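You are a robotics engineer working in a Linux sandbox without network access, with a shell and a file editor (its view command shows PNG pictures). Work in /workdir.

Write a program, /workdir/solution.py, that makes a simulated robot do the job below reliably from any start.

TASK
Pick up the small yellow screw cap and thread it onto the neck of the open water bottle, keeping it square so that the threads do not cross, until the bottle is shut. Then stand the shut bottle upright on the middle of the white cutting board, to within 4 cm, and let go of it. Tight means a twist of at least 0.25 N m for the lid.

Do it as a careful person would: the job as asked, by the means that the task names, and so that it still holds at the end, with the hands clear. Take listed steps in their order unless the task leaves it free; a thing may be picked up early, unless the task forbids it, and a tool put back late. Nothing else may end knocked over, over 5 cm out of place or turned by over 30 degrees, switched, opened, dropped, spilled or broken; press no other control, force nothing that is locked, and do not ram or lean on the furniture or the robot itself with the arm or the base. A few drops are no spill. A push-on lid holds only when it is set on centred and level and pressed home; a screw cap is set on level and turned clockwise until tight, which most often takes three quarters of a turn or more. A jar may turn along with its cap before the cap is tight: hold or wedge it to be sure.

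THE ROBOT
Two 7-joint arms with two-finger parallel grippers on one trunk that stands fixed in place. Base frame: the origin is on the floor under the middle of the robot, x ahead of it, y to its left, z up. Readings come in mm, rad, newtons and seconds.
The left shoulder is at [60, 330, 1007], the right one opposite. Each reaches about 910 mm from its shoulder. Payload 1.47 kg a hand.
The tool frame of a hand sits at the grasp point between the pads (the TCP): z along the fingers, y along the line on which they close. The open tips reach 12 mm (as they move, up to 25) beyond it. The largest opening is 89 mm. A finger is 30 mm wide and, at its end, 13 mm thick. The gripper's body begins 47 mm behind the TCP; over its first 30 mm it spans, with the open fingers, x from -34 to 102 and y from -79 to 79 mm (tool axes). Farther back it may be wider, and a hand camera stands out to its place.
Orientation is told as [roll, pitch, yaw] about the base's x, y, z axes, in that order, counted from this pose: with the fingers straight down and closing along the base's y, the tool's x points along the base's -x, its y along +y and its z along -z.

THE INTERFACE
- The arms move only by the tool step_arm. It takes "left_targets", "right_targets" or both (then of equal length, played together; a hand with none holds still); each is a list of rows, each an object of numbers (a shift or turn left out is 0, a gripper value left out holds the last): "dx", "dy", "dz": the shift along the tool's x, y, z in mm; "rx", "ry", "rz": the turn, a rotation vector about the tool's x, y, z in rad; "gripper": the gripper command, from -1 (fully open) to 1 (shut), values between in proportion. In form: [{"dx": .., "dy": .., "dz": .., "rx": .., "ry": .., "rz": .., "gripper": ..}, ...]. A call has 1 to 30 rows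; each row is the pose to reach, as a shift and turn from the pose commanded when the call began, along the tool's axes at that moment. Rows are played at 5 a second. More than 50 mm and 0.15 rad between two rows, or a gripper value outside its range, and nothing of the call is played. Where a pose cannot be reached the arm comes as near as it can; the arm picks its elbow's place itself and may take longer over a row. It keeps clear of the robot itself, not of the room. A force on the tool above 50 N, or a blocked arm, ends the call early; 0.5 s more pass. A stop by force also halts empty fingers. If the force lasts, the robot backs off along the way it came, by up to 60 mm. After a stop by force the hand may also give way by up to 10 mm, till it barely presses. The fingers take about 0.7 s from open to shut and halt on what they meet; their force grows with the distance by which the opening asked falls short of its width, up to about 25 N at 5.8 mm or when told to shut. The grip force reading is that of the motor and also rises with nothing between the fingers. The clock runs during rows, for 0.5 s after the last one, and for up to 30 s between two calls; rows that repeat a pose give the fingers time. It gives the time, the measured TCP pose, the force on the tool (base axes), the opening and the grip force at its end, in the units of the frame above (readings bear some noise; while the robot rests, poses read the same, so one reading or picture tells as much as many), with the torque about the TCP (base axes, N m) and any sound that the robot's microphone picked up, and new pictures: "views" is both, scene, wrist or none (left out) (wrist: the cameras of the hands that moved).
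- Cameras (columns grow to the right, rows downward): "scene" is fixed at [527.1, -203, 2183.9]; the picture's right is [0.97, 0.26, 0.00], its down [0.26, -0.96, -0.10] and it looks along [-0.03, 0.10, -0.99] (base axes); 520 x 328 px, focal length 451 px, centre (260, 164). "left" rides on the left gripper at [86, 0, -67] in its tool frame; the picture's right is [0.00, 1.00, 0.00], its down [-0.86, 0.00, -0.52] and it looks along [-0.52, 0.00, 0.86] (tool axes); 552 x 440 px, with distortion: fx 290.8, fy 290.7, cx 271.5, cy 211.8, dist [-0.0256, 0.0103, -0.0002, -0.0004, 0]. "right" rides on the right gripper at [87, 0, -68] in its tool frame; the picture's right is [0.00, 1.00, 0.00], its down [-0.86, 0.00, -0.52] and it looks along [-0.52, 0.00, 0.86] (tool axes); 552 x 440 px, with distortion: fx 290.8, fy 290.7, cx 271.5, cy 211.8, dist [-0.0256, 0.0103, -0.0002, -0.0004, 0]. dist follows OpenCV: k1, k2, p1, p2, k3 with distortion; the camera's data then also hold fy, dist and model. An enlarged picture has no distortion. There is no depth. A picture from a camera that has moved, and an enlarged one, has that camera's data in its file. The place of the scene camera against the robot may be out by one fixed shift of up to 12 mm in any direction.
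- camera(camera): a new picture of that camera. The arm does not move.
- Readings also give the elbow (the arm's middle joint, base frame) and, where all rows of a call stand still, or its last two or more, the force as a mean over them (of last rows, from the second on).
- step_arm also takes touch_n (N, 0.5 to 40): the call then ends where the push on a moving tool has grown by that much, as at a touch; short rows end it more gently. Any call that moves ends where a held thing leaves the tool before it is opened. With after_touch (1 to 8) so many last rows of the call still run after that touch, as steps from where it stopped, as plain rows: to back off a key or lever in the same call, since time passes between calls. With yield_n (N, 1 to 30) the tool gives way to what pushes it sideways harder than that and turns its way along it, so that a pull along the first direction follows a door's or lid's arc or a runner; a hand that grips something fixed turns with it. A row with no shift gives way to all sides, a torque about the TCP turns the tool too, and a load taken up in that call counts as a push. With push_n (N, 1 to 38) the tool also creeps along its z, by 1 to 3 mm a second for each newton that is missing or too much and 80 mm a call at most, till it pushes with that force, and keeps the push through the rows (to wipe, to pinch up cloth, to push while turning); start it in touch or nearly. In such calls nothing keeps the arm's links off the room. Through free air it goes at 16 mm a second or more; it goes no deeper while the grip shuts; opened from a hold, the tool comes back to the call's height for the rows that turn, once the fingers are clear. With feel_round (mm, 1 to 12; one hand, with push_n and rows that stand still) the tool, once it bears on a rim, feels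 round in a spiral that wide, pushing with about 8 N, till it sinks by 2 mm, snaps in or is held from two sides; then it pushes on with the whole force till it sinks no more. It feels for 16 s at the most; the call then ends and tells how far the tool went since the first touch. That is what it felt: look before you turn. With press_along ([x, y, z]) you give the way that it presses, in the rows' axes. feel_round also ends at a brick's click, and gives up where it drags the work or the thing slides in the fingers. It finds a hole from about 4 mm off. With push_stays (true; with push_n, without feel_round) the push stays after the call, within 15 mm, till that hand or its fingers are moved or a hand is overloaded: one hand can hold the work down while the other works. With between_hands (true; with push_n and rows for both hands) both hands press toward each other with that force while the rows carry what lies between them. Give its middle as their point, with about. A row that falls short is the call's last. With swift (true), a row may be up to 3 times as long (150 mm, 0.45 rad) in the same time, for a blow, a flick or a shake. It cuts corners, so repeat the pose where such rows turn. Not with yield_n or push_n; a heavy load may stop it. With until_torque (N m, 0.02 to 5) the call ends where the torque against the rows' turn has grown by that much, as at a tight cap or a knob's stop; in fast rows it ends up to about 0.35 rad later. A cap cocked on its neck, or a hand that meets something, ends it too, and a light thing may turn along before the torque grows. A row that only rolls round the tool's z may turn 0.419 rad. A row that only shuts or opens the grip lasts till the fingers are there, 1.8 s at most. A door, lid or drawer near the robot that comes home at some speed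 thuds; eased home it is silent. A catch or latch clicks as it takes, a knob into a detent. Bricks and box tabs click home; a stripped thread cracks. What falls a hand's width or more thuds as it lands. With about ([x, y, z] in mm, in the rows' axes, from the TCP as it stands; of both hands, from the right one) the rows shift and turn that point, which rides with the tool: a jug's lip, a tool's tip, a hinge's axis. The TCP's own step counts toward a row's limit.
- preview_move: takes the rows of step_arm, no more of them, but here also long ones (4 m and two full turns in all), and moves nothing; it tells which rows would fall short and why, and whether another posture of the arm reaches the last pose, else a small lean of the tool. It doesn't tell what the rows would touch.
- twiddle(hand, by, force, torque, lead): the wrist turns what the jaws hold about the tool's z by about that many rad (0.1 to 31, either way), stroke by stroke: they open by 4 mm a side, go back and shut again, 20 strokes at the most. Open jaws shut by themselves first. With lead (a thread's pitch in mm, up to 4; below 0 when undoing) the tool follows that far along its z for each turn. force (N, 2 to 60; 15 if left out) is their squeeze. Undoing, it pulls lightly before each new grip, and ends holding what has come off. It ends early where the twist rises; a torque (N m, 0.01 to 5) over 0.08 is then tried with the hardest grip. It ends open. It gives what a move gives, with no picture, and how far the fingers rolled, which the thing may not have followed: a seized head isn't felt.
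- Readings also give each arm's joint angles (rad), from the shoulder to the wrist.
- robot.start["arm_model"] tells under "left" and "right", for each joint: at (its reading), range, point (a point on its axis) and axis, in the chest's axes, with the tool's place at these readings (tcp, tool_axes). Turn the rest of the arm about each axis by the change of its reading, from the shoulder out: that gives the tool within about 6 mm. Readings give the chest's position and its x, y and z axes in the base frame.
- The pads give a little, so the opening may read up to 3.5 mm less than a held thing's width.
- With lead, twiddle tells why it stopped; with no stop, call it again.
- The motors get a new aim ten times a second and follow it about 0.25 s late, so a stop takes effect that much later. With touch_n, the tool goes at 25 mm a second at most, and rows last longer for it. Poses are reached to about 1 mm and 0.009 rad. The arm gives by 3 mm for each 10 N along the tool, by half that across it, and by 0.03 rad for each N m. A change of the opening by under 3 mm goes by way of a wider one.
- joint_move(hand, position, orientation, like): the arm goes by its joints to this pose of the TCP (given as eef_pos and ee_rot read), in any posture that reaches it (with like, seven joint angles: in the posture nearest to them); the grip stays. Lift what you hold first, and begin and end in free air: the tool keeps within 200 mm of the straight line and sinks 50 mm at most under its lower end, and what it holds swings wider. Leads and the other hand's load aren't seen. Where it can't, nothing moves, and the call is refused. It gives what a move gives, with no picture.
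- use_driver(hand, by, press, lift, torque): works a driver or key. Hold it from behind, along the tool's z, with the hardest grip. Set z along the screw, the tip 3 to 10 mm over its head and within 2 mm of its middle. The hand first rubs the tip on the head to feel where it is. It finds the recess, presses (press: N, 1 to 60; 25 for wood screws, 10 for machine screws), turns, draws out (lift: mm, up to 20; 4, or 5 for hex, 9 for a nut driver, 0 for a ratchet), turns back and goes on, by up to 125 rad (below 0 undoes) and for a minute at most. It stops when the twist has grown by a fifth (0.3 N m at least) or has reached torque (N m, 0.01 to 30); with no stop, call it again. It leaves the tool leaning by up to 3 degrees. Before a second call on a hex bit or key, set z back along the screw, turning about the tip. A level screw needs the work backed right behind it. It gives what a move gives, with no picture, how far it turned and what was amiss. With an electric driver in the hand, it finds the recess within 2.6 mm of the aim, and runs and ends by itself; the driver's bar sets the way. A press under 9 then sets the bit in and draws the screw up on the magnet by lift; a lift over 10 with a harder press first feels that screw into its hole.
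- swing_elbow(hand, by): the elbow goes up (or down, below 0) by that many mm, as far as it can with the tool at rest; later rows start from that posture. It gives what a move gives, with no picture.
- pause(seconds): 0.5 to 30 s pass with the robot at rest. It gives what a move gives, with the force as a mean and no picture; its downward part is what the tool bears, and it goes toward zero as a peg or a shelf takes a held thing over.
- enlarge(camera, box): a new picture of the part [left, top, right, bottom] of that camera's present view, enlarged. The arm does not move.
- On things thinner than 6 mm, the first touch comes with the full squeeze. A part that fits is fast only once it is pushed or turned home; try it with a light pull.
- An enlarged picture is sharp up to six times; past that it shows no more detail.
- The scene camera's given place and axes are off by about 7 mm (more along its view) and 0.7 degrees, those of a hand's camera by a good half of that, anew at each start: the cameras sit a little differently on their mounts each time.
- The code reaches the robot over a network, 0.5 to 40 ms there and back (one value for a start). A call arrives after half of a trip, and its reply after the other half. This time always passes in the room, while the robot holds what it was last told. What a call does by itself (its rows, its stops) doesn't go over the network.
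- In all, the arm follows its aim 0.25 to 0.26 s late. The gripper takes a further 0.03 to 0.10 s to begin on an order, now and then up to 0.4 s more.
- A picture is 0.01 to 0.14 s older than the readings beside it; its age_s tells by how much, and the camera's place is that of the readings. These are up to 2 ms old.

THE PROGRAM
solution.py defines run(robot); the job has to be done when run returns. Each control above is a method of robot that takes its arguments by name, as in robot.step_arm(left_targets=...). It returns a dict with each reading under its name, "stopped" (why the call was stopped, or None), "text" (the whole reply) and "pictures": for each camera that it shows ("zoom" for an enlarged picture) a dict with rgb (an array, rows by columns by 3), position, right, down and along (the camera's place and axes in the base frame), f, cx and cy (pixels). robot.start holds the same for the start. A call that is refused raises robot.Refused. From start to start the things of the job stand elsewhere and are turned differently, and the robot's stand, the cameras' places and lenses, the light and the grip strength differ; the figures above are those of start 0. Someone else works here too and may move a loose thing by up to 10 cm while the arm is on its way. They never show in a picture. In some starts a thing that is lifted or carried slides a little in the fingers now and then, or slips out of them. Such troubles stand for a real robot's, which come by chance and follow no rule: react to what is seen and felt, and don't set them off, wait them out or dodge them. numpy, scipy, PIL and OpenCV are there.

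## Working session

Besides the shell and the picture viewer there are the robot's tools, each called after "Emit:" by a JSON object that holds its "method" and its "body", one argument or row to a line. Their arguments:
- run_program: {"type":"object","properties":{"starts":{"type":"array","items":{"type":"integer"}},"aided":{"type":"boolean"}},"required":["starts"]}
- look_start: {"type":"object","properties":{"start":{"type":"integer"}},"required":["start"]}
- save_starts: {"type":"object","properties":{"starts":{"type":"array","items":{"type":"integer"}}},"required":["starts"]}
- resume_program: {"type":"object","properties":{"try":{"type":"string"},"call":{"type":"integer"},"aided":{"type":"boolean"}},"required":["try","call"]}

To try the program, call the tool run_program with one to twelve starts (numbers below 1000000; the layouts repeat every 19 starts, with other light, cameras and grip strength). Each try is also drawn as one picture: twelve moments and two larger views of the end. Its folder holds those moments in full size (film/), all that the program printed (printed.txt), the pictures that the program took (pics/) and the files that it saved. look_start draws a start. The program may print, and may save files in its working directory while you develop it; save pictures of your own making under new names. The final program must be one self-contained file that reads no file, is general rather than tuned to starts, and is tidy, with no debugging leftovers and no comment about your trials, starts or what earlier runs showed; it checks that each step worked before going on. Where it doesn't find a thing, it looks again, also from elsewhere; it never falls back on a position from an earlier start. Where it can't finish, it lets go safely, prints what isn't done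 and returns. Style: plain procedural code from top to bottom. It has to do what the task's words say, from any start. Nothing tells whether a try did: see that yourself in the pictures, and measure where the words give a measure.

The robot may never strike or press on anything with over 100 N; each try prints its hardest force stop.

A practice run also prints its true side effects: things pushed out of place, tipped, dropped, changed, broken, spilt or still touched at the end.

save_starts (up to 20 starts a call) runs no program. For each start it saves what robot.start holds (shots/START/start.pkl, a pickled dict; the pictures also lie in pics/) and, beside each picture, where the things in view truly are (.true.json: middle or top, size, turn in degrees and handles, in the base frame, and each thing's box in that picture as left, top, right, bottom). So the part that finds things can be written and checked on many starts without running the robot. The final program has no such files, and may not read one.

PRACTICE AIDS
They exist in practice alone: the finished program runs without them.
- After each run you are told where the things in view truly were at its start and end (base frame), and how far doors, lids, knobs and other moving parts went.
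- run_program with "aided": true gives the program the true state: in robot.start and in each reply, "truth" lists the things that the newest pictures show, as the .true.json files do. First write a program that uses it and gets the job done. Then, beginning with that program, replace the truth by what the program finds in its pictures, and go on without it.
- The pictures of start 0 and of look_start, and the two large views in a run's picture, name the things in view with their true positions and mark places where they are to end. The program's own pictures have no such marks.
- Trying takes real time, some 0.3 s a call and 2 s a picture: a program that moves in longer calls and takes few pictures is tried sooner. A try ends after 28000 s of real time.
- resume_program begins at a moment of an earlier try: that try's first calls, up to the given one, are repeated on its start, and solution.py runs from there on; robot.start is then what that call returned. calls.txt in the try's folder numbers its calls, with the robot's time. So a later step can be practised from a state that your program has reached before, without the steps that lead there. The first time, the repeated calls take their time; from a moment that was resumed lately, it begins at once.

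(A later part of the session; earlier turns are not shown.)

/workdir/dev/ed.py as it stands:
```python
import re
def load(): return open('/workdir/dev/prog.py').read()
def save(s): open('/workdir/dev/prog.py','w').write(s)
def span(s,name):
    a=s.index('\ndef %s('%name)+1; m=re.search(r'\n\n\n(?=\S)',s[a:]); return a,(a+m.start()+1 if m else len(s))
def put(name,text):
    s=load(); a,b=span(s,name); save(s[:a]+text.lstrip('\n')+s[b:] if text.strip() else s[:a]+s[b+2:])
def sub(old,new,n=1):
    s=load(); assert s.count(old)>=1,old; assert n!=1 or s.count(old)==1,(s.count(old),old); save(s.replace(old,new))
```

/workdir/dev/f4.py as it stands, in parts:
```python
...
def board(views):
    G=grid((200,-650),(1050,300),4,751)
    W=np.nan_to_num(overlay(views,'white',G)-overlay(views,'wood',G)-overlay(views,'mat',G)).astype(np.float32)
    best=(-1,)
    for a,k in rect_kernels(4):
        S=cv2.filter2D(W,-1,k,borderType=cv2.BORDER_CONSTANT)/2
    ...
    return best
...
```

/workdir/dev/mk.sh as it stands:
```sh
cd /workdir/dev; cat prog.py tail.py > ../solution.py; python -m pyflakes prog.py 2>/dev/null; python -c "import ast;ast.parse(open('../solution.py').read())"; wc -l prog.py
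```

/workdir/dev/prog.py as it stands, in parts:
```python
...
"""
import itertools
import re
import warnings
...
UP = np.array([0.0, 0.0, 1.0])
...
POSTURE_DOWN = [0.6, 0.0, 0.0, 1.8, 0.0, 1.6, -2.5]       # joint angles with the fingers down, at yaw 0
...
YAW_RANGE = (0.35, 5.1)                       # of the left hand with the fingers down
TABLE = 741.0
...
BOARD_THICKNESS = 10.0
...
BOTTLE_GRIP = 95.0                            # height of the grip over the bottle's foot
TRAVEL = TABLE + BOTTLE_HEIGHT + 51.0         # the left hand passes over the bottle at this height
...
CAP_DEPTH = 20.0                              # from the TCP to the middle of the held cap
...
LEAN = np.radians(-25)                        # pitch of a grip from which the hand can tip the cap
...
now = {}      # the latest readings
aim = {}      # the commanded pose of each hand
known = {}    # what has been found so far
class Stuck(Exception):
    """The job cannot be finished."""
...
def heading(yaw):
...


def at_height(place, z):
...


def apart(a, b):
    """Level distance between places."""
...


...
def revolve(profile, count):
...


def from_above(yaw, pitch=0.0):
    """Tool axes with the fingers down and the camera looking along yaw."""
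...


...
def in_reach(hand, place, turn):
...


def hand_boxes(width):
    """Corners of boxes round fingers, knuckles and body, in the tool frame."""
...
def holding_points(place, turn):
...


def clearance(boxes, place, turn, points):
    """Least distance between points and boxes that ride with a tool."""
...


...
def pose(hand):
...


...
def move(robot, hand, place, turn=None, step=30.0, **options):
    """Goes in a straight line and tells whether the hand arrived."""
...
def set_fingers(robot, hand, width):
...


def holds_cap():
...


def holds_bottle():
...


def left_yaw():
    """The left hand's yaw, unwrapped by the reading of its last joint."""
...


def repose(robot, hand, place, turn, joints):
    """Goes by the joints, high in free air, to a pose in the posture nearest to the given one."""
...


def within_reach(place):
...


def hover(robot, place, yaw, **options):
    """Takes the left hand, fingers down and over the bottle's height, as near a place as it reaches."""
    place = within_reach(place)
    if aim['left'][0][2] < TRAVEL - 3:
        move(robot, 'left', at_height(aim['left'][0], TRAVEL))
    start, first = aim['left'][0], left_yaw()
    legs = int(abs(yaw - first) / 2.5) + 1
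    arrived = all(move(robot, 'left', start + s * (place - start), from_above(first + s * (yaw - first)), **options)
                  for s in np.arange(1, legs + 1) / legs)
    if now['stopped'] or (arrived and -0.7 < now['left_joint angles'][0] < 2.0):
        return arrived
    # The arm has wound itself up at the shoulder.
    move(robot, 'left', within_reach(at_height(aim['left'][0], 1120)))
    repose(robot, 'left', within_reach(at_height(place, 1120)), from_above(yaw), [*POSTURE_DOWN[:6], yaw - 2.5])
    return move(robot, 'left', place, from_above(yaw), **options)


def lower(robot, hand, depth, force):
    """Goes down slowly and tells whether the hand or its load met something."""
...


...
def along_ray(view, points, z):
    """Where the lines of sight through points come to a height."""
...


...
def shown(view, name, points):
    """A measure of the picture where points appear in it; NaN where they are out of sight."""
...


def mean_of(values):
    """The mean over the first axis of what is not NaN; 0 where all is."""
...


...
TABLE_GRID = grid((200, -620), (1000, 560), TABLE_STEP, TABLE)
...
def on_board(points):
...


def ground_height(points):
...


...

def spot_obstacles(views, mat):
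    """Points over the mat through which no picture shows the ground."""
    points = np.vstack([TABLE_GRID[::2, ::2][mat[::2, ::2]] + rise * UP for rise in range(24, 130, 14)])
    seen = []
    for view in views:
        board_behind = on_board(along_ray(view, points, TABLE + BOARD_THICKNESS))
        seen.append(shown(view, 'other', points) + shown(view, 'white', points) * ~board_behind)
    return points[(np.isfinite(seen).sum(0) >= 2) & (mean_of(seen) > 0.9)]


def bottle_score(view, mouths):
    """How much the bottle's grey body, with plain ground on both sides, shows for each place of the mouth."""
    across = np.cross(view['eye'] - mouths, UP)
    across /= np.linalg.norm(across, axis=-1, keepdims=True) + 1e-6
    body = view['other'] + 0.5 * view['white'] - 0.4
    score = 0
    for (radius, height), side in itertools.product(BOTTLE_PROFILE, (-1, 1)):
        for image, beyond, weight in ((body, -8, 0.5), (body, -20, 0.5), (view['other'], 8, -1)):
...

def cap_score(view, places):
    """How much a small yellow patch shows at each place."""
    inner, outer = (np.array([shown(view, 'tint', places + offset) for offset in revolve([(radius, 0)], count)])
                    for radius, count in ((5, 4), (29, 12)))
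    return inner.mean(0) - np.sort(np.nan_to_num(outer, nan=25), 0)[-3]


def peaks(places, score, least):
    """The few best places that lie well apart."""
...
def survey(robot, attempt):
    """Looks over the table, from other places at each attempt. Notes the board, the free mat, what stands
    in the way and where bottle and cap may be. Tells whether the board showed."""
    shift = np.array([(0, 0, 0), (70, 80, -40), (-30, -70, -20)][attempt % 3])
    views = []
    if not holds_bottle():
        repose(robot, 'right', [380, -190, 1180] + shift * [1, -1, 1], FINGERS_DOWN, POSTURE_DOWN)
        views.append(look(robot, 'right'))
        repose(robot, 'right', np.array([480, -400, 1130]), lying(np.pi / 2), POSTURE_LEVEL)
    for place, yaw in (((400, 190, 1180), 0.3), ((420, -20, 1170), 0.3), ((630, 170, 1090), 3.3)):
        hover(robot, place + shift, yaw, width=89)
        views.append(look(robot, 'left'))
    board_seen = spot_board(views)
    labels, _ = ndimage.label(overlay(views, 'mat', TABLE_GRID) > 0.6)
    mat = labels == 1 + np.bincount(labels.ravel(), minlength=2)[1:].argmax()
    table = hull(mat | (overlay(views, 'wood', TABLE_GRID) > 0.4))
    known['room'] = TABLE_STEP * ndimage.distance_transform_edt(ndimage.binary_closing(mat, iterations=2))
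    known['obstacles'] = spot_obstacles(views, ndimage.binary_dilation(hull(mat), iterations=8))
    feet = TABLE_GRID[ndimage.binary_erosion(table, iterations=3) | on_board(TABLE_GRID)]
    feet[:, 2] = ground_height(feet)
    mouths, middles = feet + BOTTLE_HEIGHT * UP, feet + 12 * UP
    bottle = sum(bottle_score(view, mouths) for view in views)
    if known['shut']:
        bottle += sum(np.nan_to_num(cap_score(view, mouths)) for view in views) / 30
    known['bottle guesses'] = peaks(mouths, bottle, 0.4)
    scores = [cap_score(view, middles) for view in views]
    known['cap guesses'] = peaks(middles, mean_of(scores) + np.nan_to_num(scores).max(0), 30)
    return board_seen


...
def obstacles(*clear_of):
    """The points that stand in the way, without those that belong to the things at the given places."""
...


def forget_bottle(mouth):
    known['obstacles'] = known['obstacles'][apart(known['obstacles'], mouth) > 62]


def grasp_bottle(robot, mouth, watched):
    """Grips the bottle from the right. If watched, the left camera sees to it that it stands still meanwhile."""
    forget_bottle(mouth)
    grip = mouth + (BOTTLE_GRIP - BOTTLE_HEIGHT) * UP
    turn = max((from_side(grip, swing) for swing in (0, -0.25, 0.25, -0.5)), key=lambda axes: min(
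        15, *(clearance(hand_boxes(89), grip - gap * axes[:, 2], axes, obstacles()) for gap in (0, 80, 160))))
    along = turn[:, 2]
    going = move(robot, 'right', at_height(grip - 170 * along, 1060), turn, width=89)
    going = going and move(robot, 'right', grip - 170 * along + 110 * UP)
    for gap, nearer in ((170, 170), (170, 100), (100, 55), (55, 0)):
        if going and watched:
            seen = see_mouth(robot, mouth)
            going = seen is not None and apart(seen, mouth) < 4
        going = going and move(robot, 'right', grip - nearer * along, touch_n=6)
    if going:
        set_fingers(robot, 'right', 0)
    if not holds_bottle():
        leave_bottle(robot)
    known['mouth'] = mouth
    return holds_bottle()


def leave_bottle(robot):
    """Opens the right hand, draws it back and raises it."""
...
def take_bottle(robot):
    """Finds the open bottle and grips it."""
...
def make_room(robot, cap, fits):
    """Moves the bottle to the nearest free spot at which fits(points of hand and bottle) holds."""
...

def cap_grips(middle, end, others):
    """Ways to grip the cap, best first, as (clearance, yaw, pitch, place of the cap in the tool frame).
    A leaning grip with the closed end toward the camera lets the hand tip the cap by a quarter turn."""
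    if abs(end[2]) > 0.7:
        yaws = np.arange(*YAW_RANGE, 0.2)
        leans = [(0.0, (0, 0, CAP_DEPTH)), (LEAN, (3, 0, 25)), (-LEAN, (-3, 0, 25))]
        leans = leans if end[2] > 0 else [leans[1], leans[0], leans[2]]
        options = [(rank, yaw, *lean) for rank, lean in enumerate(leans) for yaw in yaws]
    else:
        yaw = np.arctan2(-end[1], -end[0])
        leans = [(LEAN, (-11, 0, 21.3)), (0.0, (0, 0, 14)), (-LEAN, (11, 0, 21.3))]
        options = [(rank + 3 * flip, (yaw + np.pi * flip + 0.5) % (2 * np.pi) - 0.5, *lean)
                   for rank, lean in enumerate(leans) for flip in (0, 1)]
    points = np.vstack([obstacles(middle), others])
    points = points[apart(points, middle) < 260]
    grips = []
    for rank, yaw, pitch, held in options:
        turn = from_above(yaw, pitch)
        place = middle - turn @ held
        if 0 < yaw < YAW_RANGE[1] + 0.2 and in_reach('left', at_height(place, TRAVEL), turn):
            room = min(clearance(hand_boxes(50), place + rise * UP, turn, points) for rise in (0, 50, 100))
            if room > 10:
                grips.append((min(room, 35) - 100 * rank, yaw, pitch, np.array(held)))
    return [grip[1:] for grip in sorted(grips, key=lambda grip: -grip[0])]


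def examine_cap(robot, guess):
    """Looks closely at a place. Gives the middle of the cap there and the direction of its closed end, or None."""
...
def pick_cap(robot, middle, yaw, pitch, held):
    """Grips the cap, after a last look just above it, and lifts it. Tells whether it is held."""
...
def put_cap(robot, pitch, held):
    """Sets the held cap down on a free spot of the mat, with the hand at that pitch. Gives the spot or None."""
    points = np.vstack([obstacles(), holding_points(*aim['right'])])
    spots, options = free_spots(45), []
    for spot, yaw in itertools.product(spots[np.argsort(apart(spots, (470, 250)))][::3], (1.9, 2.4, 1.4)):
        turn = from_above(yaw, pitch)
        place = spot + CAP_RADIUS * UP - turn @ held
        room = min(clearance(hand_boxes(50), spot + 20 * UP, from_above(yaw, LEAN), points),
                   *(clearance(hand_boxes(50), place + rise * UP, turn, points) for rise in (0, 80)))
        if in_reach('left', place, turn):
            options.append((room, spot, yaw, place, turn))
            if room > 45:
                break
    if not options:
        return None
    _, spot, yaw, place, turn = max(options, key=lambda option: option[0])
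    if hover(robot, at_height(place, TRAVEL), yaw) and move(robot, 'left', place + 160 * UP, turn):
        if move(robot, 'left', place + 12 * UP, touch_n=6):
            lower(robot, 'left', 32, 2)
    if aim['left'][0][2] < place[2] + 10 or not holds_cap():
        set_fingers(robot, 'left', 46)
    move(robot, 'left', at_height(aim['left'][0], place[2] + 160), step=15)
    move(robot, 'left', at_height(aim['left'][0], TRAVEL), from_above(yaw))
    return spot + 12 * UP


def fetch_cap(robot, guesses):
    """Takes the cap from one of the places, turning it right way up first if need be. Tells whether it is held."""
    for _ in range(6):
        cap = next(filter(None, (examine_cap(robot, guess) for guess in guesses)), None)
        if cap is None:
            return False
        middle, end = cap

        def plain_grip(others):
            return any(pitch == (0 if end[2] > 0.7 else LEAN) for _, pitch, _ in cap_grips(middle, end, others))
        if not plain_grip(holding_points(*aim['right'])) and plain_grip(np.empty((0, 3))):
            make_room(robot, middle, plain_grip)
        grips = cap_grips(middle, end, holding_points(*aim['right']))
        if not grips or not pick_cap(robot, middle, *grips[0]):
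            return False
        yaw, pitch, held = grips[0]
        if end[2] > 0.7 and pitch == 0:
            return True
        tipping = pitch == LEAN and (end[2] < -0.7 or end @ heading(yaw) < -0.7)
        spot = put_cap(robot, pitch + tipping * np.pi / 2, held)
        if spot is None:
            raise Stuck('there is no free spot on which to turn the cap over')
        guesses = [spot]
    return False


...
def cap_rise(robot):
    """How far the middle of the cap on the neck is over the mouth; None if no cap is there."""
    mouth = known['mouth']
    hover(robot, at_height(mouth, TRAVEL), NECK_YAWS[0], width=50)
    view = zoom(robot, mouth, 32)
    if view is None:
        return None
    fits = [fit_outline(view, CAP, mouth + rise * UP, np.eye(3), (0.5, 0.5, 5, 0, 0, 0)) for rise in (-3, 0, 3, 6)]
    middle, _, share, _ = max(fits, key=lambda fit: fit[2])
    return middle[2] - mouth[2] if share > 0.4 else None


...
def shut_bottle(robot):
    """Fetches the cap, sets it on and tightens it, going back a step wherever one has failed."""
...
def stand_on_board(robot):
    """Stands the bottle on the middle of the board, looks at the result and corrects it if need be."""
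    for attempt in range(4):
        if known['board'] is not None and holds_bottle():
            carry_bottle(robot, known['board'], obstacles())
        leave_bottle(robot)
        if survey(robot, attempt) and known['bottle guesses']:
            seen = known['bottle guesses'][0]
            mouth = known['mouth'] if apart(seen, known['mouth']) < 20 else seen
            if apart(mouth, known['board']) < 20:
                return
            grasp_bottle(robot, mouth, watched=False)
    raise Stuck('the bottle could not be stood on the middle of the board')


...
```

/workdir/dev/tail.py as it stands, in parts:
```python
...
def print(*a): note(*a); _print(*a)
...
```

View /workdir/pics/m.png

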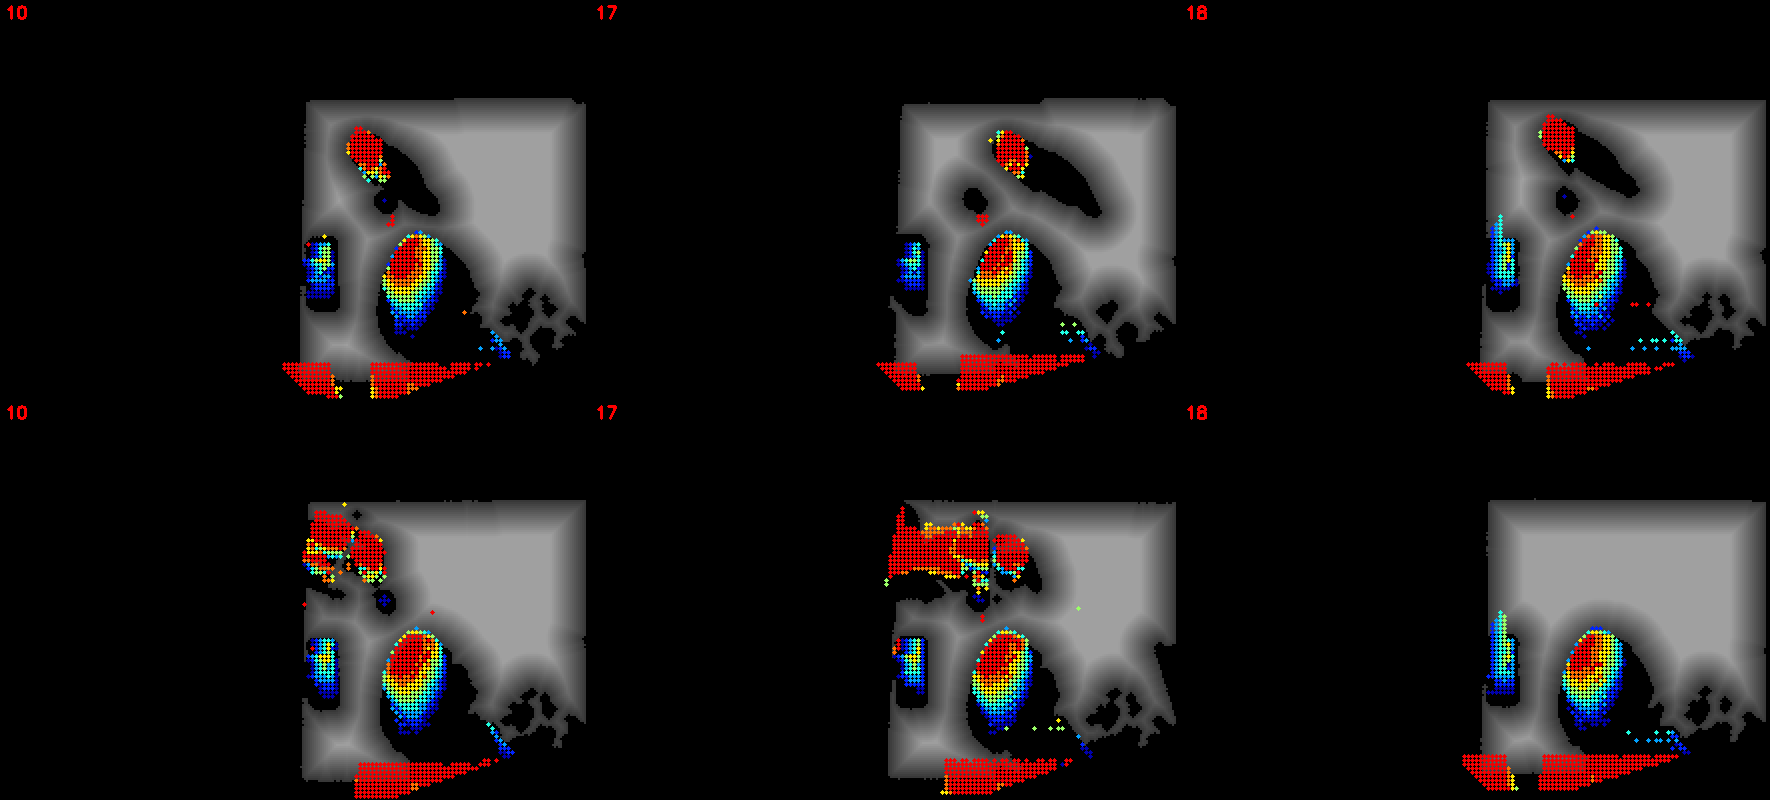

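```bash
cd /workdir/dev; python - <<'E'
from ed import *
put('spot_obstacles','''
def spot_obstacles(views, mat):
    """Points over the mat through which no picture shows the ground, and which reach down to it."""
    points = np.array([TABLE_GRID[::2, ::2] + rise * UP for rise in range(24, 130, 14)])
    seen = []
    for view in views:
        board_behind = on_board(along_ray(view, points, TABLE + BOARD_THICKNESS))
        seen.append(shown(view, 'other', points) + shown(view, 'white', points) * ~board_behind)
    solid = mat[::2, ::2] & (np.isfinite(seen).sum(0) >= 2) & (mean_of(seen) > 0.9)
    return points[ndimage.binary_propagation(solid & (points[..., 2] < TABLE + 30), mask=solid)]


def forget_obstacles(places, distance):
    """Drops the points that belong to a thing whose shape and place are known better."""
    gaps = apart(known['obstacles'][:, None], places).min(1)
    known['obstacles'] = known['obstacles'][gaps > distance]
''')
put('obstacles',''); put('forget_bottle','')
sub("forget_bottle(mouth)","forget_obstacles(mouth, 62)")
sub("""iterations=8))
""","""iterations=8))
    if holds_bottle():
        forget_obstacles(holding_points(*aim['right']), 35)
""")
sub("np.vstack([obstacles(middle), others])","XXX")
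sub("obstacles()","known['obstacles']",0)
sub("spot_known['obstacles']","spot_obstacles()",0) if "spot_known" in load() else None
put('cap_score','''
def cap_score(view, places):
    """How much a small yellow patch, and no stripe or edge of a large one, shows at each place."""
    inner, outer = (np.array([shown(view, 'tint', places + offset) for offset in revolve([(radius, 0)], count)])
                    for radius, count in ((5, 4), (29, 16)))
    outer = np.nan_to_num(outer, nan=25)
    return inner.mean(0) - np.maximum(np.sort(outer, 0)[-5], np.minimum(outer[:8], outer[8:]).max(0))
''')
put('cap_grips','''
def best_grip(middle, end, others):
    """The best way to grip the cap clear of the other points: merit, yaw, pitch and the cap's place in the hand.
    A cap that is right way up is best taken level. Otherwise the hand leans, with the closed end toward
    the camera, so that it can tip the cap by a quarter turn."""
    if abs(end[2]) > 0.7:
        leans = [(0.0, (0, 0, CAP_DEPTH)), (LEAN, (3, 0, 25)), (-LEAN, (-3, 0, 25))]
        leans = leans if end[2] > 0 else [leans[1], leans[0], leans[2]]
        options = [(rank, yaw, *lean) for rank, lean in enumerate(leans) for yaw in np.arange(*YAW_RANGE, 0.2)]
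    else:
        yaw = np.arctan2(-end[1], -end[0])
        leans = [(LEAN, (-11, 0, 21.3)), (0.0, (0, 0, 14)), (-LEAN, (11, 0, 21.3))]
        options = [(rank + 3 * flip, (yaw + np.pi * flip) % (2 * np.pi), *lean)
                   for rank, lean in enumerate(leans) for flip in (0, 1)]
    distance = apart(known['obstacles'], middle)
    loose = known['obstacles'][(distance > 40) & (distance < 260)]
    best = (-np.inf,)
    for rank, yaw, pitch, held in options:
        turn = from_above(yaw, pitch)
        place = middle - turn @ held
        if YAW_RANGE[0] - 0.3 < yaw < YAW_RANGE[1] + 0.2 and in_reach('left', at_height(place, TRAVEL), turn):
            sure, likely = (min(clearance(hand_boxes(50), place + rise * UP, turn, points) for rise in (0, 50, 100))
                            for points in (others, loose))
            merit = min(sure, likely, 35) + (100 * (6 - rank) if likely > 8 else -rank)
            if sure > 12 and merit > best[0]:
                best = merit, yaw, pitch, held
    return best
''')
put('fetch_cap','''
def fetch_cap(robot, guesses):
    """Takes the cap from one of the places, turning it right way up first if need be. Tells whether it is held."""
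    for _ in range(6):
        cap = next(filter(None, (examine_cap(robot, guess) for guess in guesses)), None)
        if cap is None:
            return False
        middle, end = cap
        wanted = best_grip(middle, end, np.empty((0, 3)))[0] - 50
        if best_grip(middle, end, holding_points(*aim['right']))[0] < wanted:
            make_room(robot, middle, lambda others: best_grip(middle, end, others)[0] > wanted + 35)
        _, *grip = best_grip(middle, end, holding_points(*aim['right']))
        if not grip or not pick_cap(robot, middle, *grip):
            return False
        yaw, pitch, held = grip
        if end[2] > 0.7 and pitch == 0:
            return True
        tipping = pitch == LEAN and (end[2] < -0.7 or end @ heading(yaw) < -0.7)
        guesses = [put_cap(robot, pitch + tipping * np.pi / 2, held)]
    return False
''')
sub("""    if not options:
        return None
""","""    if not options:
        raise Stuck('there is no free spot on which to set the cap down')
""")
sub("Gives the spot or None.","Gives the spot.")
sub("""    middle, _, share, _ = max(fits, key=lambda fit: fit[2])
    return middle[2] - mouth[2] if share > 0.4 else None
""","""    share, rise = max((share * (middle[2] > mouth[2] - 6), middle[2] - mouth[2]) for middle, _, share, _ in fits)
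    return rise if share > 0.4 else None
""")
put('hover','''
def hover(robot, place, yaw, **options):
    """Takes the left hand, fingers down and over the bottle's height, as near a place as it reaches."""
    if aim['left'][0][2] < TRAVEL - 3:
        move(robot, 'left', at_height(aim['left'][0], TRAVEL))
    if not -0.6 < now['left_joint angles'][0] < 1.9:          # the arm has wound itself up at the shoulder
        high = within_reach(at_height(aim['left'][0], 1120))
        move(robot, 'left', high)
        with contextlib.suppress(robot.Refused):
            repose(robot, 'left', high, from_above(np.pi), [*POSTURE_DOWN[:6], POSTURE_DOWN[6] + np.pi])
    start, first, place = aim['left'][0], left_yaw(), within_reach(place)
    legs = int(abs(yaw - first) / 2.5) + 1
    return all(move(robot, 'left', start + s * (place - start), from_above(first + s * (yaw - first)), **options)
               for s in np.arange(1, legs + 1) / legs)
''')
sub("import itertools\n","import contextlib\nimport itertools\n")
sub("""            seen = known['bottle guesses'][0]
            mouth = known['mouth'] if apart(seen, known['mouth']) < 20 else seen
""","""            still_there = min(apart(known['bottle guesses'], known['mouth'])) < 25
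            mouth = known['mouth'] if still_there else known['bottle guesses'][0]
""")
put('run','''
def let_go(robot):
    """Sets down what the hands hold and takes them clear."""
    with contextlib.suppress(Stuck, robot.Refused):
        if holds_cap():
            put_cap(robot, 0.0, (0, 0, CAP_DEPTH))
    set_fingers(robot, 'left', 89)
    hover(robot, at_height(aim['left'][0], 1120), left_yaw())
    if holds_bottle() and aim['right'][0][2] > ground_height(aim['right'][0]) + BOTTLE_GRIP + 3:
        lower(robot, 'right', 160, 2.5)
    leave_bottle(robot)


def run(robot):
    now.update(robot.start)
    aim.update(left=pose('left'), right=pose('right'))
    known.update(mount=np.zeros(6), board=None, shut=False)
    try:
        take_bottle(robot)
        shut_bottle(robot)
        stand_on_board(robot)
    except (Stuck, robot.Refused) as trouble:
        let_go(robot)
        print('Not done:', 'standing the bottle on the board' if known['shut'] else
              'shutting the bottle and standing it on the board', f'({trouble}).')
    else:
        print('The bottle is shut and stands on the middle of the board.')
''')
E
grep -n "XXX\|spot_known" prog.py; sh mk.sh
```

```text
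905 prog.py
```

Emit:
{"method": "run_program", "body": {
  "starts": [10,17,18,1,5,6,7,8,9,11,12,13],
  "aided": true
}}

```text
start 10: the program ran to its end; ended at 226 s after 95 calls; force stops 0; side effects: none; picture: runs/020_start10/film.png
truly, at the start (base frame, mm): water bottle middle [501.0, 115.0, 848.0], turned 103.0 degrees; board top [559.0, -225.0, 751.0], turned -170.0 degrees; lid middle [600.0, 150.0, 748.0], turned 180.0 degrees; plastic board middle [559.0, -225.0, 745.0], turned -170.0 degrees
truly, at the end (base frame, mm): water bottle middle [556.0, -227.0, 857.0], turned 108.0 degrees; board top [559.0, -225.0, 751.0], turned -170.0 degrees; lid middle [556.0, -227.0, 961.0], turned -67.0 degrees; part-peeled melon middle [734.0, 205.0, 794.0], turned 157.0 degrees; tool rest middle [741.0, 21.0, 761.0], turned -179.0 degrees; data lead plug middle [656.0, 395.0, 745.0], turned -179.0 degrees; power lead plug middle [673.0, 418.0, 745.0], turned 157.0 degrees; plastic board middle [559.0, -225.0, 745.0], turned -170.0 degrees; red lead middle [635.0, 430.0, 745.0]; lead sleeve middle [595.0, 433.0, 745.0], turned -177.0 degrees
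The bottle is shut and stands on the middle of the board.

start 17: the program ran to its end; ended at 187 s after 85 calls; force stops 0; side effects: none; picture: runs/020_start17/film.png
truly, at the start (base frame, mm): water bottle middle [502.0, 221.0, 848.0], turned 108.0 degrees; board top [705.0, -207.0, 751.0], turned -180.0 degrees; lid middle [600.0, 150.0, 748.0], turned 180.0 degrees
truly, at the end (base frame, mm): water bottle middle [705.0, -200.0, 857.0], turned 85.0 degrees; board top [705.0, -207.0, 751.0], turned -180.0 degrees; part-peeled melon middle [734.0, 205.0, 794.0], turned 157.0 degrees; lid middle [705.0, -200.0, 961.0], turned -136.0 degrees; tool rest middle [741.0, 21.0, 761.0], turned -179.0 degrees; data lead plug middle [656.0, 395.0, 745.0], turned -179.0 degrees; power lead plug middle [673.0, 418.0, 745.0], turned 157.0 degrees; red lead middle [635.0, 430.0, 745.0]; lead sleeve middle [595.0, 433.0, 745.0], turned -177.0 degrees
The bottle is shut and stands on the middle of the board.

start 18: the program ran to its end; ended at 184 s after 84 calls; force stops 0; side effects: none; picture: runs/020_start18/film.png
truly, at the start (base frame, mm): water bottle middle [479.0, 137.0, 848.0], turned 66.0 degrees; board top [630.0, -200.0, 752.0], turned -90.0 degrees; lid middle [600.0, 150.0, 748.0], turned 180.0 degrees
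truly, at the end (base frame, mm): water bottle middle [628.0, -200.0, 858.0], turned 57.0 degrees; board top [630.0, -200.0, 752.0], turned -90.0 degrees; lid middle [628.0, -201.0, 962.0], turned 149.0 degrees; part-peeled melon middle [734.0, 205.0, 794.0], turned 157.0 degrees; tool rest middle [741.0, 21.0, 761.0], turned -179.0 degrees; data lead plug middle [656.0, 395.0, 745.0], turned -179.0 degrees; power lead plug middle [673.0, 418.0, 745.0], turned 157.0 degrees; red lead middle [635.0, 430.0, 745.0]; lead sleeve middle [595.0, 433.0, 745.0], turned -177.0 degrees
The bottle is shut and stands on the middle of the board.

start 1: the program ran to its end; ended at 175 s after 78 calls; force stops 0; side effects: none; picture: runs/020_start1/film.png
truly, at the start (base frame, mm): water bottle middle [365.0, 97.0, 846.0], turned 60.0 degrees; board top [674.0, -243.0, 751.0], turned 0.0 degrees
truly, at the end (base frame, mm): water bottle middle [680.0, -245.0, 857.0], turned 42.0 degrees; board top [674.0, -243.0, 751.0], turned 0.0 degrees; lid middle [680.0, -245.0, 961.0], turned 10.0 degrees; part-peeled melon middle [734.0, 205.0, 794.0], turned 157.0 degrees; tool rest middle [741.0, 21.0, 761.0], turned -179.0 degrees; data lead plug middle [656.0, 395.0, 745.0], turned -179.0 degrees; power lead plug middle [673.0, 418.0, 745.0], turned 157.0 degrees; red lead middle [635.0, 430.0, 745.0]; lead sleeve middle [595.0, 433.0, 745.0], turned -177.0 degrees
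The bottle is shut and stands on the middle of the board.

start 5: the program ran to its end; ended at 186 s after 85 calls; force stops 0; side effects: none; picture: runs/020_start5/film.png
truly, at the start (base frame, mm): water bottle middle [498.0, 76.0, 848.0], turned 150.0 degrees; board top [689.0, -255.0, 751.0], turned -179.0 degrees; lid middle [600.0, 100.0, 748.0], turned 180.0 degrees; lead sleeve middle [595.0, 383.0, 745.0], turned -177.0 degrees; data lead plug middle [656.0, 345.0, 745.0], turned -179.0 degrees; red lead middle [635.0, 380.0, 745.0]; part-peeled melon middle [734.0, 155.0, 794.0], turned 157.0 degrees
truly, at the end (base frame, mm): water bottle middle [693.0, -251.0, 857.0], turned 132.0 degrees; lid middle [693.0, -251.0, 961.0], turned -26.0 degrees; part-peeled melon middle [734.0, 155.0, 794.0], turned 157.0 degrees; data lead plug middle [656.0, 345.0, 745.0], turned -179.0 degrees; power lead plug middle [673.0, 368.0, 745.0], turned 157.0 degrees; red lead middle [635.0, 380.0, 745.0]; tool rest middle [741.0, -29.0, 761.0], turned -179.0 degrees; lead sleeve middle [595.0, 383.0, 745.0], turned -177.0 degrees
The bottle is shut and stands on the middle of the board.

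start 6: the program ran to its end; ended at 418 s after 166 calls; force stops 0; side effects: board was pushed out of place; bottle was dropped, not set down; picture: runs/020_start6/film.png
truly, at the start (base frame, mm): water bottle middle [542.0, 179.0, 848.0], turned 8.0 degrees; board top [539.0, -265.0, 751.0], turned -175.0 degrees
truly, at the end (base frame, mm): water bottle middle [508.0, -312.0, 857.0], turned 12.0 degrees; board top [550.0, -349.0, 751.0], turned -175.0 degrees; lid middle [508.0, -312.0, 961.0], turned -95.0 degrees; part-peeled melon middle [734.0, 155.0, 794.0], turned 157.0 degrees; data lead plug middle [656.0, 345.0, 745.0], turned -179.0 degrees; power lead plug middle [673.0, 368.0, 745.0], turned 157.0 degrees; red lead middle [635.0, 380.0, 745.0]; lead sleeve middle [595.0, 383.0, 745.0], turned -177.0 degrees; tool rest middle [741.0, -28.0, 761.0], turned -179.0 degrees
Not done: standing the bottle on the board (the bottle could not be stood on the middle of the board).

start 7: the program ran to its end; ended at 172 s after 77 calls; force stops 0; side effects: none; picture: runs/020_start7/film.png
truly, at the start (base frame, mm): water bottle middle [501.0, 118.0, 848.0], turned -14.0 degrees; board top [701.0, -168.0, 751.0], turned 161.0 degrees
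truly, at the end (base frame, mm): water bottle middle [709.0, -170.0, 857.0], turned -36.0 degrees; board top [701.0, -168.0, 751.0], turned 161.0 degrees; part-peeled melon middle [784.0, 255.0, 794.0], turned 157.0 degrees; lid middle [709.0, -170.0, 961.0], turned -28.0 degrees; tool rest middle [791.0, 71.0, 761.0], turned -179.0 degrees; data lead plug middle [706.0, 445.0, 745.0], turned -179.0 degrees
The bottle is shut and stands on the middle of the board.

start 8: the program ran to its end; ended at 181 s after 87 calls; force stops 0; side effects: none; picture: runs/020_start8/film.png
truly, at the start (base frame, mm): water bottle middle [576.0, 149.0, 848.0], turned 8.0 degrees; board top [672.0, -171.0, 751.0], turned 166.0 degrees
truly, at the end (base frame, mm): water bottle middle [668.0, -167.0, 857.0], turned -1.0 degrees; board top [672.0, -171.0, 751.0], turned 166.0 degrees; lid middle [668.0, -167.0, 961.0], turned -111.0 degrees; part-peeled melon middle [784.0, 255.0, 794.0], turned 157.0 degrees; tool rest middle [791.0, 71.0, 761.0], turned -179.0 degrees; data lead plug middle [706.0, 445.0, 745.0], turned -179.0 degrees
The bottle is shut and stands on the middle of the board.

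start 9: the program ran to its end; ended at 173 s after 77 calls; force stops 0; side effects: none; picture: runs/020_start9/film.png
truly, at the start (base frame, mm): water bottle middle [426.0, -59.0, 846.0], turned -15.0 degrees; board top [630.0, -200.0, 752.0], turned -90.0 degrees
truly, at the end (base frame, mm): water bottle middle [628.0, -208.0, 858.0], turned -25.0 degrees; board top [630.0, -200.0, 752.0], turned -90.0 degrees; lid middle [628.0, -208.0, 962.0], turned 19.0 degrees; part-peeled melon middle [734.0, 205.0, 794.0], turned 157.0 degrees; tool rest middle [741.0, 21.0, 761.0], turned -179.0 degrees; data lead plug middle [656.0, 395.0, 745.0], turned -179.0 degrees; power lead plug middle [673.0, 418.0, 745.0], turned 157.0 degrees; red lead middle [635.0, 430.0, 745.0]; lead sleeve middle [595.0, 433.0, 745.0], turned -177.0 degrees
The bottle is shut and stands on the middle of the board.

start 11: the program ran to its end; ended at 236 s after 106 calls; force stops 0; side effects: none; picture: runs/020_start11/film.png
truly, at the start (base frame, mm): water bottle middle [481.0, 163.0, 848.0], turned 102.0 degrees; board top [506.0, -214.0, 751.0], turned 2.0 degrees; plastic board middle [506.0, -214.0, 745.0], turned 2.0 degrees
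truly, at the end (base frame, mm): water bottle middle [503.0, -207.0, 857.0], turned 104.0 degrees; board top [506.0, -214.0, 751.0], turned 2.0 degrees; lid middle [503.0, -207.0, 961.0], turned -4.0 degrees; part-peeled melon middle [784.0, 205.0, 794.0], turned 157.0 degrees; tool rest middle [791.0, 21.0, 761.0], turned -179.0 degrees; data lead plug middle [706.0, 395.0, 745.0], turned -179.0 degrees; plastic board middle [506.0, -214.0, 745.0], turned 2.0 degrees; lead sleeve middle [645.0, 433.0, 745.0], turned -177.0 degrees; power lead plug middle [723.0, 418.0, 745.0], turned 157.0 degrees; red lead middle [685.0, 430.0, 745.0]
The bottle is shut and stands on the middle of the board.

start 12: the program ran to its end; ended at 254 s after 111 calls; force stops 0; side effects: none; picture: runs/020_start12/film.png
truly, at the start (base frame, mm): water bottle middle [509.0, 244.0, 848.0], turned -72.0 degrees; board top [630.0, -200.0, 752.0], turned -90.0 degrees
truly, at the end (base frame, mm): water bottle middle [631.0, -199.0, 858.0], turned -86.0 degrees; board top [630.0, -200.0, 752.0], turned -90.0 degrees; lid middle [631.0, -199.0, 962.0], turned -110.0 degrees; part-peeled melon middle [734.0, 205.0, 794.0], turned 157.0 degrees; tool rest middle [741.0, 22.0, 761.0], turned -179.0 degrees; data lead plug middle [656.0, 395.0, 745.0], turned -179.0 degrees; power lead plug middle [673.0, 418.0, 745.0], turned 157.0 degrees; red lead middle [635.0, 430.0, 745.0]; lead sleeve middle [595.0, 433.0, 745.0], turned -177.0 degrees
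The bottle is shut and stands on the middle of the board.

start 13: the program ran to its end; ended at 174 s after 77 calls; force stops 0; side effects: none; picture: runs/020_start13/film.png
truly, at the start (base frame, mm): water bottle middle [406.0, -221.0, 846.0], turned -112.0 degrees; board top [630.0, -250.0, 752.0], turned -90.0 degrees; lid middle [600.0, 100.0, 748.0], turned -180.0 degrees
truly, at the end (base frame, mm): water bottle middle [628.0, -254.0, 858.0], turned -123.0 degrees; board top [630.0, -250.0, 752.0], turned -90.0 degrees; lid middle [628.0, -254.0, 962.0], turned 20.0 degrees; part-peeled melon middle [734.0, 155.0, 794.0], turned 157.0 degrees; data lead plug middle [656.0, 345.0, 745.0], turned -179.0 degrees; power lead plug middle [673.0, 368.0, 745.0], turned 157.0 degrees; red lead middle [635.0, 380.0, 745.0]; tool rest middle [741.0, -28.0, 761.0], turned -179.0 degrees; lead sleeve middle [595.0, 383.0, 745.0], turned -177.0 degrees; plastic board middle [630.0, -250.0, 746.0], turned -90.0 degrees
The bottle is shut and stands on the middle of the board.
```

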